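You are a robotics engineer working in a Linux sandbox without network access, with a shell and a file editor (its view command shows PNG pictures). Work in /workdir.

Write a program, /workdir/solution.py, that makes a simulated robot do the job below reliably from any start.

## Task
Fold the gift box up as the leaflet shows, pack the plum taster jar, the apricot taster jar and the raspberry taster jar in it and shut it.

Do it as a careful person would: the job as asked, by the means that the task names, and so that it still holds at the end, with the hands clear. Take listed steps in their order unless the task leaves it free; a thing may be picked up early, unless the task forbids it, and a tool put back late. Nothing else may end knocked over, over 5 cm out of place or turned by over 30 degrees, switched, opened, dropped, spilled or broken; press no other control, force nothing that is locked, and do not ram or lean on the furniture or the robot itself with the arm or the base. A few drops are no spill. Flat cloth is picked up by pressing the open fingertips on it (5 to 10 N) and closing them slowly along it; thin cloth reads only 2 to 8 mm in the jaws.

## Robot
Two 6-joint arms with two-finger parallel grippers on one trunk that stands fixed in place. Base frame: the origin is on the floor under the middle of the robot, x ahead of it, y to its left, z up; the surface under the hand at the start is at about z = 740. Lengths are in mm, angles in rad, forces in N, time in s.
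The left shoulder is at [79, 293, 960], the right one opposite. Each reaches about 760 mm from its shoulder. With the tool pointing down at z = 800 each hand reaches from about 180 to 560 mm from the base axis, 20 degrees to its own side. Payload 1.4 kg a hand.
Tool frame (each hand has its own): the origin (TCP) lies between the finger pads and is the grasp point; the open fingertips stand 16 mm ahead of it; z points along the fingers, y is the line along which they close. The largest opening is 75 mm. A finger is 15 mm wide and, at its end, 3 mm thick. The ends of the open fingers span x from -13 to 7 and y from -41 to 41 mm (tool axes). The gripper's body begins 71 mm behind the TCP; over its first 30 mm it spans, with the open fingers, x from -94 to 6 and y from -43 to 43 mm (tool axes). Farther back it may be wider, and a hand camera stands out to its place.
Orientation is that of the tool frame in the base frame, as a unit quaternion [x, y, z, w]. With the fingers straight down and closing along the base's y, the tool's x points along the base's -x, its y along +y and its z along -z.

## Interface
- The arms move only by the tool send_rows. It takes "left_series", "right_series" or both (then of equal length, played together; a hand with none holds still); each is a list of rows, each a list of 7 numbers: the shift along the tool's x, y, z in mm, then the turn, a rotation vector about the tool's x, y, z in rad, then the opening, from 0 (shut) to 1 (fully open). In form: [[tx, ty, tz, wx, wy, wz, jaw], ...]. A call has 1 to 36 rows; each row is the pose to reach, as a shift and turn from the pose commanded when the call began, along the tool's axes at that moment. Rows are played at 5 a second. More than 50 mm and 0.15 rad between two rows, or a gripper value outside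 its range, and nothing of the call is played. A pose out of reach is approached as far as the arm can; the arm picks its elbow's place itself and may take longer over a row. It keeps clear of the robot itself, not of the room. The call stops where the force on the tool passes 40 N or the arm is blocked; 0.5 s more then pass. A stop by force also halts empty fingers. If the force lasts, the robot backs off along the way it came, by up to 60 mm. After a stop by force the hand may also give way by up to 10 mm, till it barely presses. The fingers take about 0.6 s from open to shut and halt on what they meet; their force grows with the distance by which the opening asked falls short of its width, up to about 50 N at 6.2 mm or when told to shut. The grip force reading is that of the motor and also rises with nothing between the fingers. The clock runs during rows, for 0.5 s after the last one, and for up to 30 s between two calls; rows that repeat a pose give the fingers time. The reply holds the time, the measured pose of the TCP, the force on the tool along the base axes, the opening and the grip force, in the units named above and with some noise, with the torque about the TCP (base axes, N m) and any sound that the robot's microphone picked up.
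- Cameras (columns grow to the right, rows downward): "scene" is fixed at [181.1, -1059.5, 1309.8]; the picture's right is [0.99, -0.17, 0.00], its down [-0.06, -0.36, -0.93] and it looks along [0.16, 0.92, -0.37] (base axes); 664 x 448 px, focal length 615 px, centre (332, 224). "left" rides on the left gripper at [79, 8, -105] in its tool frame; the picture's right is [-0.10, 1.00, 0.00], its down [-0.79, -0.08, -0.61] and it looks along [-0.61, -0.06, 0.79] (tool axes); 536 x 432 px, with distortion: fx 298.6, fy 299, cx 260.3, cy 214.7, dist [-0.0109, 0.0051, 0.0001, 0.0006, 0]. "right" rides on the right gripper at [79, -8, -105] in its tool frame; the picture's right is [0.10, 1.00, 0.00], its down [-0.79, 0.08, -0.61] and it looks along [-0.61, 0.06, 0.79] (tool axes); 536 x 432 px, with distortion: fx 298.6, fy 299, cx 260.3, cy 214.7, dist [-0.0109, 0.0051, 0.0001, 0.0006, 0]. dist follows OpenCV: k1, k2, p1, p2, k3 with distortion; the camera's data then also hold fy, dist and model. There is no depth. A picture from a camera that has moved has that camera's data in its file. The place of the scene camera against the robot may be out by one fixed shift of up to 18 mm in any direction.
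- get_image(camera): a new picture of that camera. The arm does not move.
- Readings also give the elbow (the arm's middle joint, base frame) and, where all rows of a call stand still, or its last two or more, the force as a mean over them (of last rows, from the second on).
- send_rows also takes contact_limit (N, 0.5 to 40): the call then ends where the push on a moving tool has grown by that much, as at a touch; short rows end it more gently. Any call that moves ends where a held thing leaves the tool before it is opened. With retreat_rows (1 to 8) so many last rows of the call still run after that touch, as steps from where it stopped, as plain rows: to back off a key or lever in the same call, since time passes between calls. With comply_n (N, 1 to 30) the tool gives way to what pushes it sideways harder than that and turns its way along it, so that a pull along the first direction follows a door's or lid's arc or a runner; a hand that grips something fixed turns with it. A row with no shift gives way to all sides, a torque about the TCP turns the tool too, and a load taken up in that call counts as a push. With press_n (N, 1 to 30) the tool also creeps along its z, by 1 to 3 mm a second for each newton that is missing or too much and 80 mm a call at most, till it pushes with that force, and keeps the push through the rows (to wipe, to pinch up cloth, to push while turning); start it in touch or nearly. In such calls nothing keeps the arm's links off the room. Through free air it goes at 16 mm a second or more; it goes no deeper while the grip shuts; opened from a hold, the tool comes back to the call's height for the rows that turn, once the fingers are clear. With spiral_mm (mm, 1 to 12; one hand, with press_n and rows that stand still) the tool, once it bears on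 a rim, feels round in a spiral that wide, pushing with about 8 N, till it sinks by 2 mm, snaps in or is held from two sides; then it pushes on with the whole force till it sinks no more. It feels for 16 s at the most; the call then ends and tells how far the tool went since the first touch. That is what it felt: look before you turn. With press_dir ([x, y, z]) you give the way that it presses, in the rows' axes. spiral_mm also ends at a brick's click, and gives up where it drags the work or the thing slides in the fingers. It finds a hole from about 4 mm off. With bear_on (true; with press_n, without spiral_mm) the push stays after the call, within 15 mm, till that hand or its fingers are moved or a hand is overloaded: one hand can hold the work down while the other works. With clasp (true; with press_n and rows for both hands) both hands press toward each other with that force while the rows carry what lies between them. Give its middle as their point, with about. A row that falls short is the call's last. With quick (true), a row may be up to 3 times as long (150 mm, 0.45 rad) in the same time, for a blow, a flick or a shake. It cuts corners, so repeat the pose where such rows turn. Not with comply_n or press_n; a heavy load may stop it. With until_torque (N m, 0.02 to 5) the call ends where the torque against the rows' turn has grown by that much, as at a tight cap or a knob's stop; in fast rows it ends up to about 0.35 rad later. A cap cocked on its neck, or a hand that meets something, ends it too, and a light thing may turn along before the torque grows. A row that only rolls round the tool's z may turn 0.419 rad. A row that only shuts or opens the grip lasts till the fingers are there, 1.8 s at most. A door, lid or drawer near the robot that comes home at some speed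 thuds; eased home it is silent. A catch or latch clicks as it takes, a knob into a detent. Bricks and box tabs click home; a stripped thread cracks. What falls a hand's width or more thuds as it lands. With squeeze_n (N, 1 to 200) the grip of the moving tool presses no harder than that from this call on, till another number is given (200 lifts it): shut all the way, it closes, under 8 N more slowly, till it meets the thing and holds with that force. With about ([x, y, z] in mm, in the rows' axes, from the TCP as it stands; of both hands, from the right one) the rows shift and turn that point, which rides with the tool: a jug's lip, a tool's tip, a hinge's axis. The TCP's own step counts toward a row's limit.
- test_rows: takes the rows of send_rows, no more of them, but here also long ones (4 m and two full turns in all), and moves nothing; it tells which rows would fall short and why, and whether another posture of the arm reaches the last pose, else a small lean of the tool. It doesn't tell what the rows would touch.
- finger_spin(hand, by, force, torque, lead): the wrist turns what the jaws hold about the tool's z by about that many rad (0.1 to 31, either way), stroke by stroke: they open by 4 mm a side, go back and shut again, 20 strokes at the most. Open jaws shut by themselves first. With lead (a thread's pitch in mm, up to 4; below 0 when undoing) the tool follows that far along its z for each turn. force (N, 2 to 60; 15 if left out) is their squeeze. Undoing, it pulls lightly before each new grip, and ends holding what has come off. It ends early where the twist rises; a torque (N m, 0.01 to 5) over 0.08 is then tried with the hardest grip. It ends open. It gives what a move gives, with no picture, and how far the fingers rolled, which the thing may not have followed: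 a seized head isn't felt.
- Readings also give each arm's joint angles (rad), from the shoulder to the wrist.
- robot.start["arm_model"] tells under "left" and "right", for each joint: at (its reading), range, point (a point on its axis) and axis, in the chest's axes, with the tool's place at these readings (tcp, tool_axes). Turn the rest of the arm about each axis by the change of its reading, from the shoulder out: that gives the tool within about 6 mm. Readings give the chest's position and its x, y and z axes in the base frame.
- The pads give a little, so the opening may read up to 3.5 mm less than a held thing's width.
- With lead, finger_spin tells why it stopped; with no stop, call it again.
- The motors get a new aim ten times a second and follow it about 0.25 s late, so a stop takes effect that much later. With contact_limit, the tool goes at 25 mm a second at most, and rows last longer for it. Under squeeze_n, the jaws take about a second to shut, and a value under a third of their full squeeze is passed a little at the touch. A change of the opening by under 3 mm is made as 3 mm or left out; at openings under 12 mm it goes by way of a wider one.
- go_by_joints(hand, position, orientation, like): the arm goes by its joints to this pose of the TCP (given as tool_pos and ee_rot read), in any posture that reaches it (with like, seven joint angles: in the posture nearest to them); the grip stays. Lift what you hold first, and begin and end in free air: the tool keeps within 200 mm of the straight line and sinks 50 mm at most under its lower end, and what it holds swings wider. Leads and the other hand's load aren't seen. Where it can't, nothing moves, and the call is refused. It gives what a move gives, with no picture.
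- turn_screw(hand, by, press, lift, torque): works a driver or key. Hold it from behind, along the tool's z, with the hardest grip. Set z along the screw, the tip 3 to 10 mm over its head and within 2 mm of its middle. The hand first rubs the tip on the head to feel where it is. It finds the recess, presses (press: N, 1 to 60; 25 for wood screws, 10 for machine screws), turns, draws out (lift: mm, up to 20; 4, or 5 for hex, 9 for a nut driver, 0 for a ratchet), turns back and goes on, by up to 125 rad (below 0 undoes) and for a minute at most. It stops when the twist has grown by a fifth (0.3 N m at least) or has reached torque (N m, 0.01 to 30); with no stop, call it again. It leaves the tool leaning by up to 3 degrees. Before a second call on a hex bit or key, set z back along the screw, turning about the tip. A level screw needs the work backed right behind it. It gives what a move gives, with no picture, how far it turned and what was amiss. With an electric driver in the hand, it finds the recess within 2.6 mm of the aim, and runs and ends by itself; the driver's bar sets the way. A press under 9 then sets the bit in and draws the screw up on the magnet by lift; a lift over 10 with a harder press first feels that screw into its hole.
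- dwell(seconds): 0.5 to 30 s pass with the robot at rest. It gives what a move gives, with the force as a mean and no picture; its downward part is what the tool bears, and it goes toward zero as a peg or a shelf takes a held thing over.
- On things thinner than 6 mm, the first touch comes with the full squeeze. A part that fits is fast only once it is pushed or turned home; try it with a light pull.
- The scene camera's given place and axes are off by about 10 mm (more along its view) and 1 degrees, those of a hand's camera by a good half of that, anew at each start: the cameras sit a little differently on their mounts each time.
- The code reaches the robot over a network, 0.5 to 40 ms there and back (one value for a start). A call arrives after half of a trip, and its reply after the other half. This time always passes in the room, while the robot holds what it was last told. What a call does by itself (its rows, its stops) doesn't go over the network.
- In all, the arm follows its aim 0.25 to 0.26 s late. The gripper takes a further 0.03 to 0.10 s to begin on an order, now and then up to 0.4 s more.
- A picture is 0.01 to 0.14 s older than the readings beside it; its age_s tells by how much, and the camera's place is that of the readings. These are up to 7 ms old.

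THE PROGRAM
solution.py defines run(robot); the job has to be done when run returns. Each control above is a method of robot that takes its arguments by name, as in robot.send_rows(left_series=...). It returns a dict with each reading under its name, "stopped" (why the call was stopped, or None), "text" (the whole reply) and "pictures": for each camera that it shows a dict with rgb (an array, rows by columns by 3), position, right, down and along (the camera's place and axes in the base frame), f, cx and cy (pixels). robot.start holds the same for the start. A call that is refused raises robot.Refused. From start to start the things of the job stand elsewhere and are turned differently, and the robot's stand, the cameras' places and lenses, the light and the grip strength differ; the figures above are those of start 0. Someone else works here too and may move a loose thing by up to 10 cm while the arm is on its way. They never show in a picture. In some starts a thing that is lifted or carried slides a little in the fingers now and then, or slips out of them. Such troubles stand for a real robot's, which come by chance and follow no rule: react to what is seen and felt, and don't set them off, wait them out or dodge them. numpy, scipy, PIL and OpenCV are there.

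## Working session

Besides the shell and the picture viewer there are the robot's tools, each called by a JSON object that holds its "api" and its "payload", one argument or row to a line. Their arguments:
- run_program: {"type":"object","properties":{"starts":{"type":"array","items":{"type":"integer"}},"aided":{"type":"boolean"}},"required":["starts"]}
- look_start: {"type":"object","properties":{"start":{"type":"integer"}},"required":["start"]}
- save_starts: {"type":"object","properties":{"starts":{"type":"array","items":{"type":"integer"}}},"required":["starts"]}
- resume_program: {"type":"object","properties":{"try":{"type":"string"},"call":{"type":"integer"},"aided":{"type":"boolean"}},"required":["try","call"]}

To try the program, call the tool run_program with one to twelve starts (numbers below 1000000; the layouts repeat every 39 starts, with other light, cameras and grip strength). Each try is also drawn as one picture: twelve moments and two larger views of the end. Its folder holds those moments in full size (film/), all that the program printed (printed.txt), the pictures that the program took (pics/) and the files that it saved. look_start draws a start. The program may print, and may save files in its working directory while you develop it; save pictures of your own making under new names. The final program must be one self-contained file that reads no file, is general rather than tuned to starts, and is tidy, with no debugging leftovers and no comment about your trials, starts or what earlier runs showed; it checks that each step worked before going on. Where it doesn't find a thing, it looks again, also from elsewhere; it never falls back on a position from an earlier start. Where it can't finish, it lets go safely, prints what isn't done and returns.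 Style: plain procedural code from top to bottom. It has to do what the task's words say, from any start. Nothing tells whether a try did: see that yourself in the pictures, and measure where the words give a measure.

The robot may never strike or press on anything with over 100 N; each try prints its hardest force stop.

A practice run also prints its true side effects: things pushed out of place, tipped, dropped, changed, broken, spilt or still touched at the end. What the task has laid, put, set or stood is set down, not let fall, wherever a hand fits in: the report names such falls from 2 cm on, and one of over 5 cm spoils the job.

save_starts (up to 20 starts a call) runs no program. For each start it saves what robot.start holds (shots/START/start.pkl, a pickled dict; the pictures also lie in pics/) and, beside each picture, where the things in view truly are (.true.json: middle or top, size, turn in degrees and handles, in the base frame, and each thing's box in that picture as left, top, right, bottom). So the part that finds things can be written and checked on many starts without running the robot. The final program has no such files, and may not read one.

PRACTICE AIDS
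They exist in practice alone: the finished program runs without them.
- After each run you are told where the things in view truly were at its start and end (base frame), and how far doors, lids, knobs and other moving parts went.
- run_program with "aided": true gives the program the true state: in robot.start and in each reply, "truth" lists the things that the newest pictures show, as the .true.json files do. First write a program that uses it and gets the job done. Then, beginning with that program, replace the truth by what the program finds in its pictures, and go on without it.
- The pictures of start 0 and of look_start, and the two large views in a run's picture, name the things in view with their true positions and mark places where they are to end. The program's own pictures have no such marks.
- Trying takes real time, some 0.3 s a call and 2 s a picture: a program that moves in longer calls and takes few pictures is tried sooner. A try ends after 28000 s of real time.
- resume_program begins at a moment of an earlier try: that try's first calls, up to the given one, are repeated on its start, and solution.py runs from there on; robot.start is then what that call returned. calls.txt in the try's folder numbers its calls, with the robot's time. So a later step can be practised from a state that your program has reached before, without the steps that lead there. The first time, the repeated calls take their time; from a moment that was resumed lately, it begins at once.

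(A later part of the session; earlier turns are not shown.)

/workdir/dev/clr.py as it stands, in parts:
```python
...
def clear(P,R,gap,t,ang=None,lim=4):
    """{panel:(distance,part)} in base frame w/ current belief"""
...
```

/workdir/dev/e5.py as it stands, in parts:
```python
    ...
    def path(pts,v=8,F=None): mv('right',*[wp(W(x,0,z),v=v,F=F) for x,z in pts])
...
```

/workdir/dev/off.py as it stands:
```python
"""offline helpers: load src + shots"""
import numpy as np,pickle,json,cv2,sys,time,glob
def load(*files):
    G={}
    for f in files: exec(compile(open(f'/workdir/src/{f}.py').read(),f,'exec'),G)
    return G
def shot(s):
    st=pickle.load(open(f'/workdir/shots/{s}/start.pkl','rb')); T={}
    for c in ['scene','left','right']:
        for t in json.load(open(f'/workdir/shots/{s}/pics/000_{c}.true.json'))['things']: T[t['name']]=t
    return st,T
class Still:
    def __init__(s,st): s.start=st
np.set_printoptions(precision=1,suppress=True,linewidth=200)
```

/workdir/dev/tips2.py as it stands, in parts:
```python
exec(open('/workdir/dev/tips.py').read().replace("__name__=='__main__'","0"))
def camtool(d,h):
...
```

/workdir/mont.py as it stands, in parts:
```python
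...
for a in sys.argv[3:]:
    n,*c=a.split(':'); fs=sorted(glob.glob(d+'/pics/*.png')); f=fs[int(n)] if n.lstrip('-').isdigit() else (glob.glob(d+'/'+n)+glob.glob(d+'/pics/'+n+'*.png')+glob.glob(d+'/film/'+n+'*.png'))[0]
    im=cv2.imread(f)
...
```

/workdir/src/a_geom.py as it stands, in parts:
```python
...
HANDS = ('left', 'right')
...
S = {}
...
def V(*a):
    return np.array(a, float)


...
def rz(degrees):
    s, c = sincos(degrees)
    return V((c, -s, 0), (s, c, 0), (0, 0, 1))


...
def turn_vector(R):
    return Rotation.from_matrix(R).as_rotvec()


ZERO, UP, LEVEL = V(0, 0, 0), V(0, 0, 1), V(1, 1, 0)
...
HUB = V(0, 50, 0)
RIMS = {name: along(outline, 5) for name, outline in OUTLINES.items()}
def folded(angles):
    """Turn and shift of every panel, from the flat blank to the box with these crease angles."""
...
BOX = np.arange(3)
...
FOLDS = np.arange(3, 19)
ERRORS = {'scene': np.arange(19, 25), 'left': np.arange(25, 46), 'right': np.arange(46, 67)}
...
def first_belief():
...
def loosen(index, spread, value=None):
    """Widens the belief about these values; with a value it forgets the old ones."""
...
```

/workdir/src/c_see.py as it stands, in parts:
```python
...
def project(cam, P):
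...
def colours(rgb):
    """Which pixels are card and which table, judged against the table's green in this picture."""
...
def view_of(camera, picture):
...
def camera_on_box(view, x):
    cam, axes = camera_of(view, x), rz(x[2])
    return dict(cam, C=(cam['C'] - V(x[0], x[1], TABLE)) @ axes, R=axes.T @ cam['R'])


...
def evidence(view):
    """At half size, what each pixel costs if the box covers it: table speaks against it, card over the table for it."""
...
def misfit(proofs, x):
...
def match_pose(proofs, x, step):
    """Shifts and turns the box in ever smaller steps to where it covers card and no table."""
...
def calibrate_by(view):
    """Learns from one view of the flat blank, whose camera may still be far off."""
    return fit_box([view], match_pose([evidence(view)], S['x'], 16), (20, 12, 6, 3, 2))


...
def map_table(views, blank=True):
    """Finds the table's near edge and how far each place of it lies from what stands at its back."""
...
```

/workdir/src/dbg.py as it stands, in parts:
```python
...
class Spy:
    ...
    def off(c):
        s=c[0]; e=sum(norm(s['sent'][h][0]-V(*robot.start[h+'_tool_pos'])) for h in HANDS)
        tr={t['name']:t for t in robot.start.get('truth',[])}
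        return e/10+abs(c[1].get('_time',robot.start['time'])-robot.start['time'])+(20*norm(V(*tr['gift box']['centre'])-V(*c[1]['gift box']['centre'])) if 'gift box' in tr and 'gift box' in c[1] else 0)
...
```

```bash
cd /workdir; cat src/dbg.py | head -120; cat > /tmp/t10.py <<'E'
exec(open('dev/off.py').read())
import zlib
G=load('a_geom','b_move','c_see','d_prep'); globals().update(G)
np.set_printoptions(precision=3)
for d in sorted(glob.glob('runs/089_*')):
    ST=pickle.load(open(d+'/states.pkl','rb'))
    s=pickle.loads(zlib.decompress(ST[max(k for k in ST if k<=12)]))[0]
    s2=pickle.loads(zlib.decompress(ST[max(k for k in ST if k<=150)]))[0]
    for h in HANDS:
        g,f=s['mount'][h]
        e=s['x'][ERRORS[h]]; e2=s2['x'][ERRORS[h]]
        print(d[5:],h,np.round(f['C']-g['C'],1),np.round(np.degrees(turn_vector(f['R']@g['R'].T)),1),'q',np.round(np.degrees(e[:6]),1),'aim',np.round(np.degrees(e[12:15]),1), '| later q',np.round(np.degrees(e2[:6]),1),np.round(np.degrees(e2[12:15]),1))
E
python3 /tmp/t10.py
```

```text
# ---- dev only
import pickle, json, base64, zlib, time, traceback
np.set_printoptions(precision=1,suppress=True,linewidth=200)
T={}; LOG=[]; LIVE=[]; N=[0]; STATES={}; QUIET=[1]; CHEAT=[0]; STAGE=[0]
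TN={'front':'front wall','back':'back wall','lid':'lid','tuck':'tuck flap'}
for _s in ('left ','right '): TN.update({_s+'front ear':_s+'front ear',_s+'back ear':_s+'back ear',_s+'wing':_s+'lid wing',_s+'outer':_s+'outer wall',_s+'top':_s+'wall top',_s+'inner':_s+'inner wall'})
class Spy:
    def __init__(s,r): s.r=r; s.start=r.start; s.Refused=r.Refused; s.note(r.start)
    def note(s,r):
        if r.get('truth'):
            LIVE[:]=[t['name'] for t in r['truth']]
            for t in r['truth']: T[t['name']]=t; SEEN.add(t['name'])
        return r
    def __getattr__(s,k):
        def f(**a):
            N[0]+=1; return s.note(getattr(s.r,k)(**a))
        return f
SEEN=set()
def mark():
    if 'dry' not in S and 'aim' in S: STATES[N[0]]=zlib.compress(pickle.dumps(({k:v for k,v in S.items() if k not in('robot','reply','views')},dict(T,_time=S['reply']['time']),N[0],STAGE[0])))
def tang(n): return T.get('gift box '+TN[n],{}).get('now',0)
def tpose(): b=T['gift box']; return V(*b['centre'][:2],b['yaw'])
def tjars(): return {k[0]:V(*t['centre'][:2],TABLE) for k,t in T.items() if 'jar' in k and 'foot_top_z' in t}
def short(n): return ''.join(w[0] for w in n.split()) if ' ' in n else n
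SHOWN={}; PEEK=[]; PEEK0=[]
def side_cam():
    go('left', to(spot('left', -10, 190, 110), rz(-80) @ tool(0, 30), 75, ZERO, TIP, v=45), to()); PEEK[:]=['left']
def st(tag='',h=None):
    if 'dry' in S:
        if tag[:3] in ('===','goa','dra') and not h: print(tag)
        return
    if tag[:3]=='===': STAGE[0]=[f.__name__ for f,_ in STEPS].index(tag[4:]); mark(); tag+=f" t={S['reply']['time']:.0f} real={time.time()-T0:.0f}"
    if PEEK and h and tag[:4]!='   !':
        for c in PEEK: _snap(c)
    s=f"#{N[0]} {tag}"
    if h:
        d=S['aim'][h]
        s+=f" {h[0]} tip{np.round(in_box(at(h))).astype(int)} err{np.round((at(h)-d['P'])@box_axes()).astype(int)} op{opening(h):.0f}"
    if 'gift box' in T:
        now={'box':f"{tpose()}",'tilt':f"{T['gift box']['tilt']}"}
        now.update({short(n):f"{tang(n):.0f}" for n in CREASES})
        now.update({k[0]+'jar':f"{np.array(t['centre']).astype(int)}"+(f"t{t['tilt']}" if t['tilt'] else '') for k,t in T.items() if 'jar' in k and 'foot_top_z' in t})
            o=SHOWN.get(k,'0')
            if v!=o and not (k not in('box','tilt') and 'jar' not in k and abs(float(v)-float(o))<2): s+=f" {k}={v}"; SHOWN[k]=v
    if S['reply'].get('stopped'): s+=' STOP '+S['reply']['stopped'][11:80]
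    for k in S['reply']:
        if 'out of reach' in k: s+=' SHORT '+k[:5]+str(S['reply'][k])[:80]
        if 'sound' in k or 'heard' in k: s+=f" SOUND {S['reply'][k]}"
    print(re.sub(r'\[ ','[',re.sub(r'\.? +',' ',s)).replace('.]',']'))
def overlay(view,x=None):
    x=S['x'] if x is None else x
    im=np.clip(view['rgb'][...,::-1]*1.4,0,255).astype(np.uint8); cam=camera_on_box(view,x)
    for n,(R,t) in folded(x[FOLDS]).items():
        P=(RIMS[n][0]+1.5*UP)@R.T+t
        for u in project(cam,P[(P-cam['C'])@cam['R'][:,2]>20]): cv2.circle(im,tuple(np.round(u*4).astype(int).tolist()),3,(0,0,255),-1,cv2.LINE_AA,2)
    return im
def slim(v): return {k:v[k] for k in ('camera','rgb','lens','q') if k in v}
def entry(kind,views,**k):
    return dict(k,kind=kind,n=N[0],views=[slim(v) for v in views],S=pickle.loads(pickle.dumps({k:v for k,v in S.items() if k in('x','cov','near','far')})),truth={n:dict(t) for n,t in T.items()},live=set(SEEN))
_pf=pictures_from
def pictures_from(w):
    SEEN.clear(); return _pf(w)
_fb=find_box
def find_box(views,expected):
    e=entry('box',views,expected=dict(expected)); hits=_fb(views,expected); e['after']=S['x'].copy(); LOG.append(e)
    if 'gift box' not in T: st(f"seen {hits} {S['x'][:3]} "+' '.join(f"{short(n)}~{fold(n):.0f}" for n in expected)); return hits
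    d=S['x'][:3]-tpose(); d[2]=wrap(d[2])
    bad={n:fold(n)-tang(n) for n in CREASES if 'gift box '+TN[n] in SEEN and abs(fold(n)-tang(n))>=3}
    gross=norm(d[:2])>6 or abs(d[2])>2.5 or any(abs(v)>8 and n in expected for n,v in bad.items())
    st(f"seen {hits} de{d} "+' '.join(f"{short(n)}{v:+.0f}" for n,v in bad.items())+(' GROSS' if gross else '')+' |')
    if gross and CHEAT[0] and len(LOG)>2:
        loosen(BOX,V(2,2,.7),tpose())
        for n in bad: loosen(FOLD[n],2,tang(n))
    return hits
_fj=find_jars
def find_jars(views,least):
    J=_fj(views,least)
    if least>.4: return J
    LOG.append(entry('jars',views[-1])); tj=tjars()
    st('jars '+' '.join(f"{j[:2]}"+(f"e{min(norm(j-t) for t in tj.values()):.0f}" if tj else '') for j in J)); return J
_fn=find_jar_near
def find_jar_near(view,place):
    LOG.append(entry('near',[view],place=place)); return _fn(view,place)
_move=move
def move(plans,**k):
    mark(); ok=_move(plans,**k)
    if not ok: st('   !',list(plans)[0])
    return ok
_att=attempt
def attempt(action,*args,**k):
    st('> '+' '.join(a.__name__ if callable(a) else a[0] if isinstance(a,str) else '' for a in (action,*args)).replace('with_box_held ','')); return _att(action,*args,**k)
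_wd=withdraw
def withdraw(): st('HALT'); _wd()
_snap=snap
def snap(c): mark(); return _snap(c)
def save():
    pickle.dump(LOG,open('log.pkl','wb')); mark(); pickle.dump(STATES,open('states.pkl','wb'))
T0=time.time(); job=run
def run(robot):
    try: job(Spy(robot))
    finally:
        if 'dry' not in S:
            st(f'end real={time.time()-T0:.0f}'); save()
            if QUIET[0]: print(' '*3200)
def wake4(robot):
    def off(c):
        s=c[0]; e=sum(norm(s['sent'][h][0]-V(*robot.start[h+'_tool_pos'])) for h in HANDS)
        tr={t['name']:t for t in robot.start.get('truth',[])}
        return e/10+abs(c[1].get('_time',robot.start['time'])-robot.start['time'])+(20*norm(V(*tr['gift box']['centre'])-V(*c[1]['gift box']['centre'])) if 'gift box' in tr and 'gift box' in c[1] else 0)
    s,t,N[0],STAGE[0]=min((pickle.loads(zlib.decompress(base64.b64decode(x))) for x in STATE),key=off); t.pop('_time',0)
    S.update(s,robot=robot,reply=robot.start); S.setdefault('adrift',False); S.setdefault('vacant',[]); S.setdefault('packed',{}); T.update(t)
def go_on(first):
    for step,_ in STEPS[first:]:
        st(f'=== {step.__name__}')
        if not step(): print('Not done',step.__name__); return
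    print('The box is folded, packed and shut.')
089_start41 left [ 0.6  1.9 -9.3] [ 0.2 -0.3  0.1] q [ 0.3  0.2  0.1  0.7 -0.1 -2.9] aim [0.  0.5 0.2] | later q [ 0.2  0.8 -0.2  0.8 -0.2 -2.7] [-0.2  0.6  0.3]
089_start41 right [ 3.  -1.7 -6.8] [-0.1 -0.5 -0.2] q [-0.4 -0.3  0.   0.2  1.5 -2.5] aim [0.  0.3 0. ] | later q [-0.6  0.4 -0.4  0.3  1.8 -2.5] [ 0.   0.4 -0.4]
089_start54 left [-3.  -1.8  3.1] [ 1.  -0.3 -0.5] q [-0.1 -0.5  0.5  2.6  2.1  2.9] aim [0.1 0.2 0. ] | later q [-0.2  0.4 -0.3  2.5  2.1  3.7] [-0.1  0.5  0.5]
089_start54 right [ 2.  -1.4 -2.1] [ 0.  -0.5 -0.3] q [-0.   0.5  0.4  2.2  1.8  0.5] aim [ 0.   0.3 -0.2] | later q [-0.3  0.3  0.   3.   2.3  0.6] [-0.   0.4 -0.7]
089_start55 left [4.  4.2 6.7] [ 0.  -0.5  0.2] q [-0.3  0.1 -0.   0.6  3.9 -1.1] aim [-0.4  0.7  0.2] | later q [-0.1  0.6  0.1  0.9  3.8 -1.3] [-0.5  0.8  0.4]
089_start55 right [-1.8  6.1 -0.3] [-0.7 -0.3  0.3] q [-0.1 -0.2  0.2  1.9  2.9  0.3] aim [-0.1  0.2 -0.2] | later q [-0.2  0.8 -0.1  1.2  2.8 -0.4] [-0.1  0.6 -0.8]
089_start57 left [-0.7  0.4 -1.5] [-0.2 -0.2  0.3] q [ 0.3  0.1  0.2  1.8 -1.6 -3.4] aim [0.  0.3 0.1] | later q [ 0.4  0.4  0.2  1.4 -1.9 -3.5] [-0.2  0.7  0.1]
089_start57 right [-6.2 -1.1  9.1] [-0.5 -0.6 -0.3] q [ 0.1  0.1  0.3  0.8 -1.  -0.7] aim [-0.1  0.2 -0.1] | later q [-0.1  0.8 -0.8  1.4 -0.8 -1.3] [-0.1  0.4 -0.8]
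089_start59 left [-1.7  7.1 -4.5] [ 0.2 -0.8  0.3] q [-0.1  0.2  0.3  2.3  0.4 -0.2] aim [-0.1  0.1  0.2] | later q [-0.2  1.  -0.6  2.4  0.4  1.1] [-0.2  0.2  1.4]
089_start59 right [  2.9  -5.5 -16.9] [-0.2 -0.8 -0.1] q [ 0.2 -0.5  0.1  0.5 -1.  -2.5] aim [0.2 0.4 0. ] | later q [ 0.2  0.1  0.1  0.3 -1.  -2.8] [ 0.4  0.5 -0.3]
089_start60 left [ -2.4  -3.  -10.7] [-0.1 -0.8  0. ] q [0.1 0.1 0.1 0.8 0.3 1.8] aim [-0.   0.  -0.1] | later q [0.1 0.1 0.1 0.8 0.3 1.8] [-0.   0.  -0.1]
089_start60 right [ 0.7 -0.7 -6.6] [-0.6 -0.3  0.1] q [-0.1 -0.5  0.2  1.9 -1.4  2.1] aim [ 0.   0.5 -0.2] | later q [-0.1 -0.5  0.2  1.9 -1.4  2.1] [ 0.   0.5 -0.2]
089_start62 left [-0.7 -0.5 -4.1] [-0.2 -0.5  0.2] q [-0.  -0.1  0.2  2.5  1.7 -0.5] aim [0.  0.4 0.1] | later q [ 0.2  0.6 -0.1  2.7  1.3 -0.9] [-0.1  0.5  0.1]
089_start62 right [-5.5 -1.9  1.4] [-0.1 -0.7 -0.3] q [ 0.3  0.5  0.2  2.1  0.9 -1.6] aim [ 0.1  0.1 -0.2] | later q [ 0.1  0.6 -0.2  2.5  1.2 -1.8] [ 0.3  0.2 -0.5]
089_start63 left [1.2 4.2 9.4] [ 0.2 -0.6  0.1] q [ 0.1 -0.3  0.   0.8  0.   2.3] aim [-0.2  0.6 -0.3] | later q [ 0.3  0.7 -0.8  1.1 -0.3  2.3] [-0.3  0.6 -0.1]
089_start63 right [  6.8  -5.8 -10.4] [-0.3 -0.9  0.1] q [-0.4  0.6  0.4  2.3  1.7 -1.1] aim [ 0.4  0.1 -0.1] | later q [-0.6  0.8 -0.   2.6  2.  -1.2] [ 0.6  0.4 -0.5]
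089_start65 left [-3.3  0.2  4. ] [ 0.5 -0.7 -0.1] q [ 0.2  0.1  0.2  1.8  1.2 -2.1] aim [0.  0.2 0.3] | later q [ 0.1  0.6 -0.5  2.1  1.2 -1.2] [-0.1  0.4  1. ]
089_start65 right [  4.6 -11.3  -1.9] [-0.7 -0.1 -0. ] q [-0.3  0.1 -0.5 -2.1  0.7 -0.1] aim [ 0.6  0.7 -0. ] | later q [-0.3  0.2  0.1 -2.8  0.8 -0.4] [ 0.6  0.7 -0.3]
089_start66 left [-11.4   1.9  11.1] [ 0.1 -0.5  0.1] q [-0.1 -0.6  0.1  0.9  1.5  0.4] aim [-0.1  0.4  0.1] | later q [-0.1  0.2  0.1  0.8  1.5  0.5] [-0.2  0.3  0.2]
089_start66 right [-3.  -7.9 -5. ] [-0.5  0.  -0.1] q [-0.1  0.3  0.4  2.2  1.4 -0.4] aim [-0.   0.2 -0.3] | later q [-0.4  0.8 -0.5  2.5  1.7 -0.8] [ 0.1  0.4 -1.1]
089_start67 left [-9.5 -0.9 11.7] [-0.1 -0.1  0.1] q [-0.1 -0.5 -0.  -0.1  0.2 -0.7] aim [-0.   0.5  0.1] | later q [ 0.1  0.2 -0.1 -0.2 -0.3 -0.7] [-0.3  0.6  0.3]
089_start67 right [2.1 4.  2.1] [-0.3 -0.7 -0. ] q [ 0.2 -0.2  0.6  5.9  0.4 -3.4] aim [ 0.1  0.3 -0.3] | later q [ 0.2  0.1  0.   6.1  0.3 -4.2] [-0.   0.4 -0.9]
089_start69 left [-6.3  1.8 -0.8] [ 0.4 -0.3 -0.1] q [ 0.4 -0.2 -0.4 -2.8  0.3  0.6] aim [-0.1  0.2 -0.1] | later q [ 0.3 -0.  -0.4 -3.   0.2  0.8] [-0.2  0.4  0.1]
089_start69 right [2.1 1.  1. ] [ 0.1 -0.5 -0.3] q [ 0.1 -0.   0.   1.   0.3  0.7] aim [ 0.1  0.3 -0.3] | later q [-0.   0.8 -0.5  0.9  0.5  0.3] [ 0.2  0.5 -0.9]
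```

```bash
cd /workdir; ls runs/089_start60 runs/089_start60/pics | head -30; cat > /tmp/t11.py <<'E'
exec(open('dev/off.py').read())
import zlib
G=load('a_geom','b_move','c_see','d_prep'); globals().update(G)
d='runs/089_start60'
L=pickle.load(open(d+'/log.pkl','rb')); ST=pickle.load(open(d+'/states.pkl','rb'))
def overlay(view,x=None):
    x=S['x'] if x is None else x
    im=np.clip(view['rgb'][...,::-1]*1.2,0,255).astype(np.uint8); cam=camera_on_box(view,x)
    for n,(R,t) in folded(x[FOLDS]).items():
        P=(RIMS[n][0]+1.5*UP)@R.T+t
        for u in project(cam,P[(P-cam['C'])@cam['R'][:,2]>20]): cv2.circle(im,tuple(np.round(u*4).astype(int).tolist()),3,(0,0,255),-1,cv2.LINE_AA,2)
    return im
e=[e for e in L if e['kind']=='box'][0]; e2=[e for e in L if e['kind']=='jars'][0]
ims=[]
for ee in (e,e2):
    views=[dict(v,**colours(v['rgb'])) for v in ee['views']]
    ims.append(np.hstack([overlay(v,e['after']) for v in views[1:]]))
cv2.imwrite('/tmp/a.jpg',np.vstack(ims))
E
python3 /tmp/t11.py
```

```text
runs/089_start60:
calls.txt
film
film.png
log.pkl
pics
printed.txt
solution.py
states.pkl

runs/089_start60/pics:
000_left.json
000_left.png
000_right.json
000_right.png
000_scene.json
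000_scene.png
004_scene.json
004_scene.png
005_left.json
005_left.png
006_right.json
006_right.png
008_scene.json
008_scene.png
009_left.json
009_left.png
010_right.json
010_right.png
012_scene.json
```

View /tmp/a.jpg

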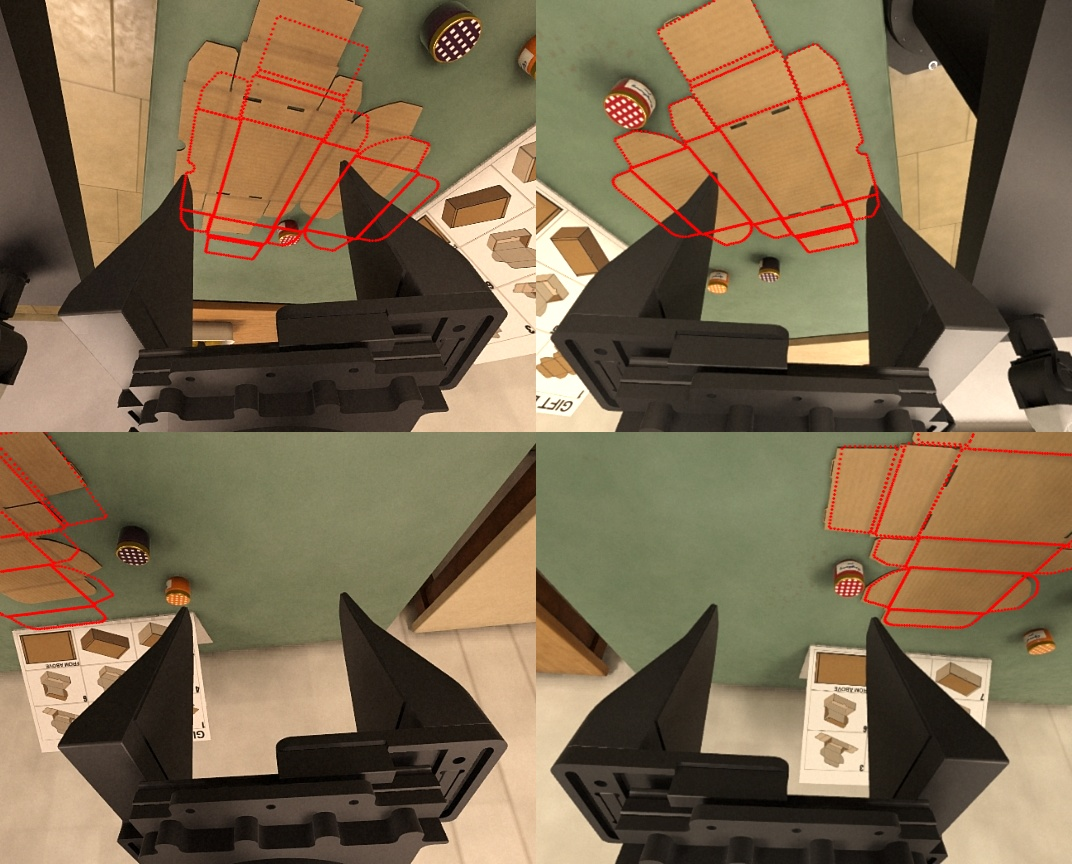

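```bash
cd /workdir; cat runs/089_start60/pics/005_left.json; grep -n "calibrate" src/[a-f]_*.py; ls -d runs/07[369]_* runs/08[0189]_* | wc -l; cat > /tmp/t12.py <<'E'
exec(open('dev/off.py').read())
import zlib,os
G=load('a_geom','b_move','c_see','d_prep'); globals().update(G)
def pic(d,n,c):
    j=json.load(open(f'{d}/pics/{n:03d}_{c}.json')); j['rgb']=cv2.imread(f'{d}/pics/{n:03d}_{c}.png')[...,::-1].copy(); return j
def replay(d):
    ST=pickle.load(open(d+'/states.pkl','rb')); s=pickle.loads(zlib.decompress(ST[min(ST)]))[0]
    S.clear(); S.update(s); first_belief()
    names=sorted(os.path.basename(f)[:-4] for f in glob.glob(d+'/pics/*.png'))[:9]
    names=[names[2],names[0],names[1]]+names[3:]
    return [view_of(n[4:],pic(d,int(n[:3]),n[4:])) for n in names],ST
if __name__=='__main__':
  for d in sys.argv[1:]:
    views,ST=replay(d)
    map_table(views[:6],False)
    proofs = [evidence(view) for view in views[:6]]
    starts = [np.r_[V(400, 0) - (rz(yaw) @ HUB)[:2], yaw, S['x'][3:]] for yaw in range(0, 360, 30)]
    best = min((match_pose(proofs, x, 48) for x in starts), key=lambda x: misfit(proofs, x))
    loosen(BOX, V(25, 25, 5), best[BOX]); print(best[:3])
    for v in views:
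        m=match_pose([evidence(v)], S['x'], 16)
        h=calibrate_by(v); print(v['camera'],h,m[:3],S['x'][:3],np.degrees(S['x'][ERRORS[v['camera']]][:6]), np.degrees(np.sqrt(np.diag(S['cov'])[ERRORS[v['camera']]][:6])))
E
python3 /tmp/t12.py runs/089_start60 runs/089_start67
```

```text
{"position": [189.2, 338.0, 1040.2], "right": [0.0887, 0.995, 0.0465], "down": [0.4563, -0.0821, 0.886], "along": [0.8854, -0.0574, -0.4613], "f": 298.6, "cx": 260.3, "cy": 214.7, "fy": 299.0, "dist": [-0.0109, 0.0051, 0.0001, 0.0006, 0], "model": "radial", "age_s": 0.044}src/c_see.py:247:def calibrate_by(view):
src/c_see.py:257:    return sum(calibrate_by(view) for view in views)
src/c_see.py:448:def calibrate():
src/c_see.py:455:            calibrate_by(snap(hand))
src/d_fold.py:155:    calibrate()
80
[398.7 -55.  271.2]
scene 294 [390.7 -45.  273.6] [390.3 -67.  273.2] [  111.2   158.2 -1389.5     0.5    -0.8    -0.1] [627.5 620.4  88.1   0.1   0.2   0.8]
left 0 [420.3  15.  282.8] [390.3 -67.  273.2] [0. 0. 0. 0. 0. 0.] [0.7 0.9 0.9 2.6 2.6 2.6]
right 263 [398.3 -69.  270.8] [387.4 -73.9 273.1] [ 0.1  0.2  0.2  1.4 -1.   1.6] [0.7 0.8 0.8 1.3 0.8 1.2]
scene 296 [387.4 -71.9 273.1] [387.5 -73.9 273.1] [  -99.5  -226.8 -1426.9     0.6    -0.8    -0.2] [430.5 329.7  66.5   0.1   0.1   0.7]
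left 0 [423.5 -43.9 289.1] [387.5 -73.9 273.1] [0. 0. 0. 0. 0. 0.] [0.7 0.9 0.9 2.6 2.6 2.6]
right 152 [391.5 -75.9 273.1] [386.4 -74.8 273.4] [-0.1 -0.2  0.3  2.  -1.3  2.3] [0.6 0.6 0.8 0.9 0.6 0.9]
scene 298 [386.4 -72.8 273.4] [386.4 -74.8 273.4] [    9.7  -325.7 -1444.      0.6    -0.8     0.1] [397.8 318.2  56.8   0.1   0.1   0.6]
left 39 [360.4 -48.8 272.6] [385.8 -73.2 273.3] [ 0.1 -0.5 -0.5 -4.7  0.5  1. ] [0.7 0.8 0.8 1.3 1.  1.1]
right 245 [381.8 -69.2 273.3] [385.7 -73.  273.3] [-0.1 -0.5  0.3  1.9 -1.4  2. ] [0.6 0.5 0.8 0.9 0.4 0.7]
[528.   72.   93.6]
scene 309 [538.  56.  92.] [533.   70.2  92. ] [ -65.6   23.6 -430.7    0.1   -0.3   -0. ] [631.5 622.6 146.4   0.1   0.2   0.8]
left 203 [519.   70.2  92. ] [519.9  70.6  91.7] [-0.1  0.   0.1 -0.4  0.1 -0.4] [0.7 0.8 0.8 1.3 0.8 1.2]
right 261 [523.9 118.6  94.1] [519.3  75.1  91.7] [-0.1  0.3  0.6  5.2  0.4 -2.2] [0.6 0.8 0.8 1.2 0.8 1.2]
scene 309 [519.3  73.1  91.7] [519.4  74.9  91.7] [-599.1  403.8 -482.9    0.    -0.3   -0.3] [461.1 270.4 109.2   0.1   0.1   0.6]
left 165 [521.4  74.9  91.7] [519.1  74.9  91.6] [ 0.  -0.3  0.1  0.1  0.1 -0.7] [0.6 0.6 0.8 1.  0.7 0.9]
right 144 [517.1  72.9  91.6] [517.9  73.4  91.4] [ 0.2 -0.4  0.7  5.9  0.6 -3. ] [0.5 0.6 0.8 0.9 0.4 0.7]
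scene 309 [517.9  71.4  91.4] [518.   73.4  91.4] [-472.3  420.4 -497.1    0.    -0.4   -0.6] [407.1 250.5  92.7   0.1   0.1   0.4]
left 271 [514.   67.4  91.4] [517.8  73.3  91.4] [-0.1 -0.5  0.  -0.1  0.3 -0.7] [0.5 0.6 0.8 1.  0.5 0.7]
right 273 [519.8  79.3  91.4] [517.8  74.2  91.5] [ 0.2 -0.2  0.6  5.9  0.4 -3.4] [0.5 0.6 0.8 0.9 0.3 0.7]
```

```bash
cd /workdir; cat > /tmp/t13.py <<'E'
import sys; sys.argv=sys.argv[:1]
exec(open('/tmp/t12.py').read().split("if __name__")[0])
views,ST=replay('runs/089_start60')
rows=[]
for v in views[1::3]:
    image = cv2.GaussianBlur(v['rgb'].astype(np.float32), (0, 0), 1.) + 3
    a, b = np.log(image[..., 0] / image[..., 1]), np.log(image[..., 2] / image[..., 1])
    lit = image[..., 1] > 28
    green, brown = lit & (a - .35 * b < .045) & (a + b < -.15), lit & (a - .35 * b > .25)
    print(green.mean(),np.median(a[green]),np.median(b[green]),np.median(a[brown]),np.median(b[brown]))
    m=np.dstack([green*255,v['table']*255,v['card']*255]).astype(np.uint8)
    rows.append(np.vstack([v['rgb'][...,::-1],m]))
cv2.imwrite('/tmp/a.jpg',cv2.resize(np.hstack(rows),None,fx=.75,fy=.75))
E
python3 /tmp/t13.py
```

```text
0.0 nan nan 0.2227322 -0.32482886
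0.0 nan nan 0.23152792 -0.32628426
0.0 nan nan 0.24139965 -0.38846847
numpy/_core/fromnumeric.py:3860: RuntimeWarning: Mean of empty slice.
  return _methods._mean(a, axis=axis, dtype=dtype,
numpy/_core/_methods.py:144: RuntimeWarning: invalid value encountered in divide
  ret = ret.dtype.type(ret / rcount)
```

View /tmp/a.jpg

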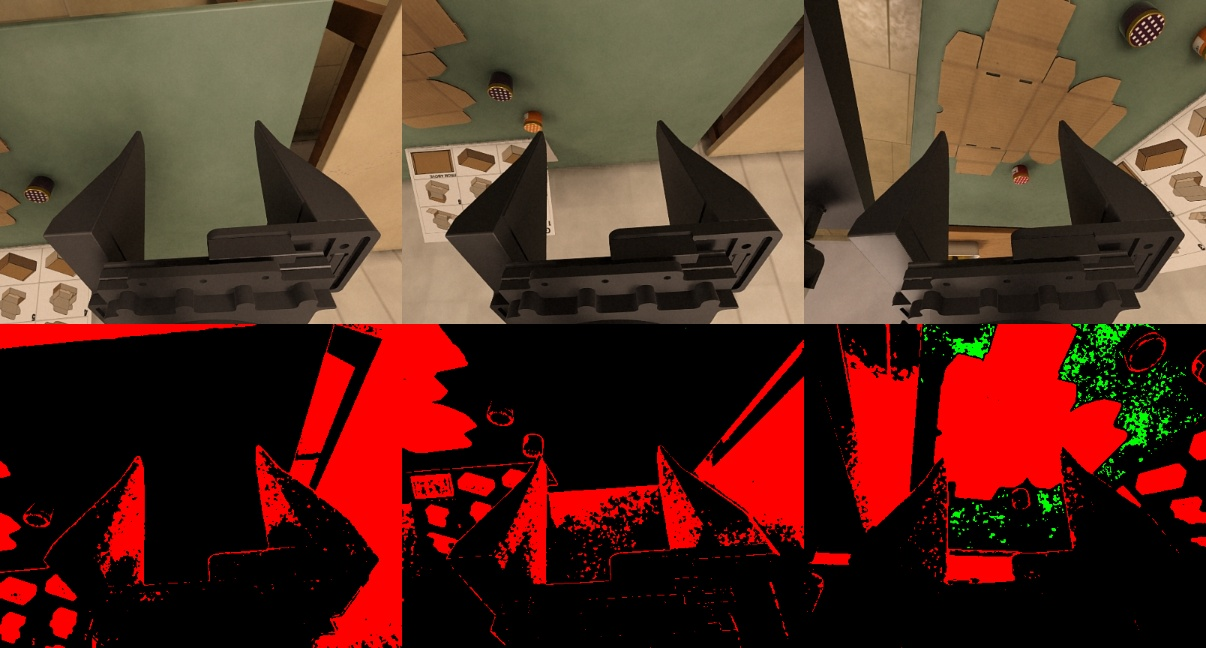

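```bash
cd /workdir; cat > /tmp/t14.py <<'E'
import numpy as np,cv2,glob,pickle
out=[]
ds=sorted(glob.glob('runs/07[369]_*')+glob.glob('runs/08[0189]_*')+glob.glob('shots/*'))
def ab(f):
    rgb=cv2.imread(f)[...,::-1]
    image = cv2.GaussianBlur(rgb.astype(np.float32), (0, 0), 1.) + 3
    return np.log(image[..., 0] / image[..., 1]), np.log(image[..., 2] / image[..., 1]), image[...,1]
for d in ds:
    for c in ('scene','left','right'):
        f=f'{d}/pics/000_{c}.png'
        a,b,g=ab(f); lit=g>28
        k=np.where(lit,a+b,9)    # greenness
        k2=np.where(lit,a+.5*b,9)
        t=np.percentile(k2,4); m=k2<t+.07
        out.append((d,c,np.median(a[m]),np.median(b[m]),m.mean(),a[m].std(),b[m].std(),np.median(g[m]),(lit & (a - .35 * b < .045) & (a + b < -.15)).mean()))
pickle.dump(out,open('/tmp/casts.pkl','wb'))
A=np.array([o[2:] for o in out]); np.set_printoptions(precision=3,suppress=True,linewidth=200)
for c in ('scene','left','right'):
    B=A[[o[1]==c for o in out]]; print(c); print(np.percentile(B,[0,2,10,50,90,98,100],axis=0))
for o in sorted(out,key=lambda o:-(o[2]-.35*o[3]))[:10]: print(o[:2],np.array(o[2:]))
E
python3 /tmp/t14.py
```

```text
scene
[[ -0.262  -0.355   0.167   0.016   0.02   73.586   0.   ]
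 [ -0.202  -0.324   0.181   0.02    0.032  74.836   0.026]
 [ -0.164  -0.295   0.204   0.024   0.046  91.875   0.206]
 [ -0.114  -0.244   0.241   0.033   0.073 100.337   0.255]
 [ -0.083  -0.184   0.275   0.05    0.112 117.676   0.299]
 [ -0.042  -0.152   0.305   0.056   0.137 133.743   0.323]
 [ -0.026  -0.101   0.312   0.057   0.141 150.158   0.328]]
left
[[ -0.207  -0.341   0.278   0.014   0.018  85.805   0.   ]
 [ -0.193  -0.306   0.299   0.015   0.024  90.067   0.   ]
 [ -0.157  -0.291   0.315   0.016   0.032  93.79    0.296]
 [ -0.122  -0.237   0.378   0.022   0.048 106.18    0.397]
 [ -0.065  -0.174   0.441   0.03    0.066 128.069   0.464]
 [ -0.024  -0.149   0.475   0.047   0.102 142.081   0.51 ]
 [  0.004  -0.089   0.491   0.05    0.104 143.554   0.546]]
right
[[ -0.195  -0.325   0.252   0.014   0.018  89.599   0.   ]
 [ -0.195  -0.322   0.254   0.016   0.022  91.08    0.   ]
 [ -0.171  -0.303   0.298   0.018   0.031  93.972   0.174]
 [ -0.113  -0.242   0.35    0.025   0.049 108.174   0.355]
 [ -0.052  -0.178   0.402   0.029   0.064 123.275   0.441]
 [ -0.017  -0.147   0.493   0.031   0.071 127.135   0.495]
 [ -0.01   -0.143   0.499   0.037   0.081 134.703   0.526]]
('runs/089_start60', 'left') [  0.004  -0.301   0.448   0.016   0.042 114.859   0.   ]
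('runs/080_start35', 'right') [-0.01  -0.312  0.375  0.027  0.067 98.738  0.   ]
('shots/35', 'right') [-0.01  -0.312  0.375  0.027  0.067 98.738  0.   ]
('runs/076_start15', 'left') [ -0.024  -0.291   0.375   0.017   0.037 115.074   0.   ]
('runs/079_start15', 'left') [ -0.024  -0.291   0.375   0.017   0.037 115.074   0.   ]
('shots/15', 'left') [ -0.024  -0.291   0.375   0.017   0.037 115.074   0.   ]
('runs/080_start35', 'scene') [ -0.026  -0.289   0.253   0.026   0.064 105.097   0.   ]
('shots/35', 'scene') [ -0.026  -0.289   0.253   0.026   0.064 105.097   0.   ]
('runs/073_start2', 'right') [ -0.017  -0.257   0.324   0.026   0.054 113.532   0.   ]
('shots/2', 'right') [ -0.017  -0.257   0.324   0.026   0.054 113.532   0.   ]
```

```bash
cd /workdir; cat > /tmp/t15.py <<'E'
import numpy as np,cv2,glob,pickle,sys
np.set_printoptions(precision=3,suppress=True,linewidth=200)
ds=sorted(glob.glob('runs/07[369]_*')+glob.glob('runs/08[0189]_*'))
def ab(f):
    rgb=cv2.imread(f)[...,::-1]
    image = (cv2.GaussianBlur(rgb.astype(np.float32), (0, 0), 1.) + 3)[::2,::2]
    return np.log(image[..., 0] / image[..., 1]), np.log(image[..., 2] / image[..., 1]), image[...,1]>28
res={}
for d in ds[int(sys.argv[1])::2]:
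    for c in ('scene','left','right'):
        fs=sorted(glob.glob(f'{d}/pics/*_{c}.png'))
        a,b,lit=ab(fs[0]); k=a+.5*b
        m=lit&(k<np.percentile(k[lit],5)+.07); a0,b0=np.median(a[m]),np.median(b[m]); r=[]
        for f in fs:
            a,b,lit=ab(f); a=a-a0; b=b-b0
            g=lit&(a-.35*b<.085)&(a+b<.2)
            br=lit&(a-.35*b>.29)
            r.append((g.mean(),np.median(a[g]) if g.any() else 0,np.median(b[g]) if g.any() else 0,np.median(a[br]),np.median(b[br])))
        res[d,c]=(np.array(r),a0,b0,fs)
pickle.dump(res,open(f'/tmp/c{sys.argv[1]}.pkl','wb'))
E
python3 /tmp/t15.py 0 & python3 /tmp/t15.py 1; wait; cat > /tmp/t16.py <<'E'
import numpy as np,pickle
np.set_printoptions(precision=3,suppress=True,linewidth=200)
R={**pickle.load(open('/tmp/c0.pkl','rb')),**pickle.load(open('/tmp/c1.pkl','rb'))}
for c in ('scene','left','right'):
    A=np.vstack([v[0] for k,v in R.items() if k[1]==c]); print(c,len(A)); print(np.nanpercentile(A,[0,.2,2,10,50,90,98,99.8,100],axis=0))
    print((A[:,0]<.03).sum())
E
python3 /tmp/t16.py
```

```text
scene 3012
[[ 0.149 -0.009 -0.011  0.268 -0.335]
 [ 0.183 -0.007 -0.009  0.268 -0.322]
 [ 0.203 -0.004 -0.006  0.285 -0.286]
 [ 0.226 -0.002 -0.002  0.331 -0.24 ]
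 [ 0.278  0.002  0.002  0.374 -0.199]
 [ 0.332  0.009  0.012  0.404 -0.169]
 [ 0.363  0.015  0.022  0.416 -0.122]
 [ 0.381  0.018  0.03   0.426 -0.111]
 [ 0.397  0.02   0.033  0.433 -0.107]]
0
left 4133
[[ 0.105 -0.02  -0.04   0.259 -0.64 ]
 [ 0.122 -0.018 -0.035  0.277 -0.354]
 [ 0.17  -0.013 -0.028  0.324 -0.299]
 [ 0.228 -0.009 -0.019  0.336 -0.263]
 [ 0.336 -0.001 -0.009  0.382 -0.216]
 [ 0.429  0.008  0.003  0.414 -0.192]
 [ 0.53   0.017  0.013  0.422 -0.183]
 [ 0.631  0.024  0.025  0.435 -0.168]
 [ 0.671  0.033  0.03   0.574 -0.117]]
0
right 3674
[[ 0.095 -0.017 -0.035  0.27  -0.327]
 [ 0.12  -0.014 -0.031  0.293 -0.319]
 [ 0.16  -0.009 -0.019  0.322 -0.292]
 [ 0.208 -0.005 -0.011  0.333 -0.255]
 [ 0.329  0.    -0.001  0.378 -0.207]
 [ 0.421  0.01   0.007  0.41  -0.182]
 [ 0.524  0.017  0.013  0.421 -0.172]
 [ 0.62   0.022  0.023  0.435 -0.159]
 [ 0.671  0.032  0.032  0.46  -0.137]]
0
```

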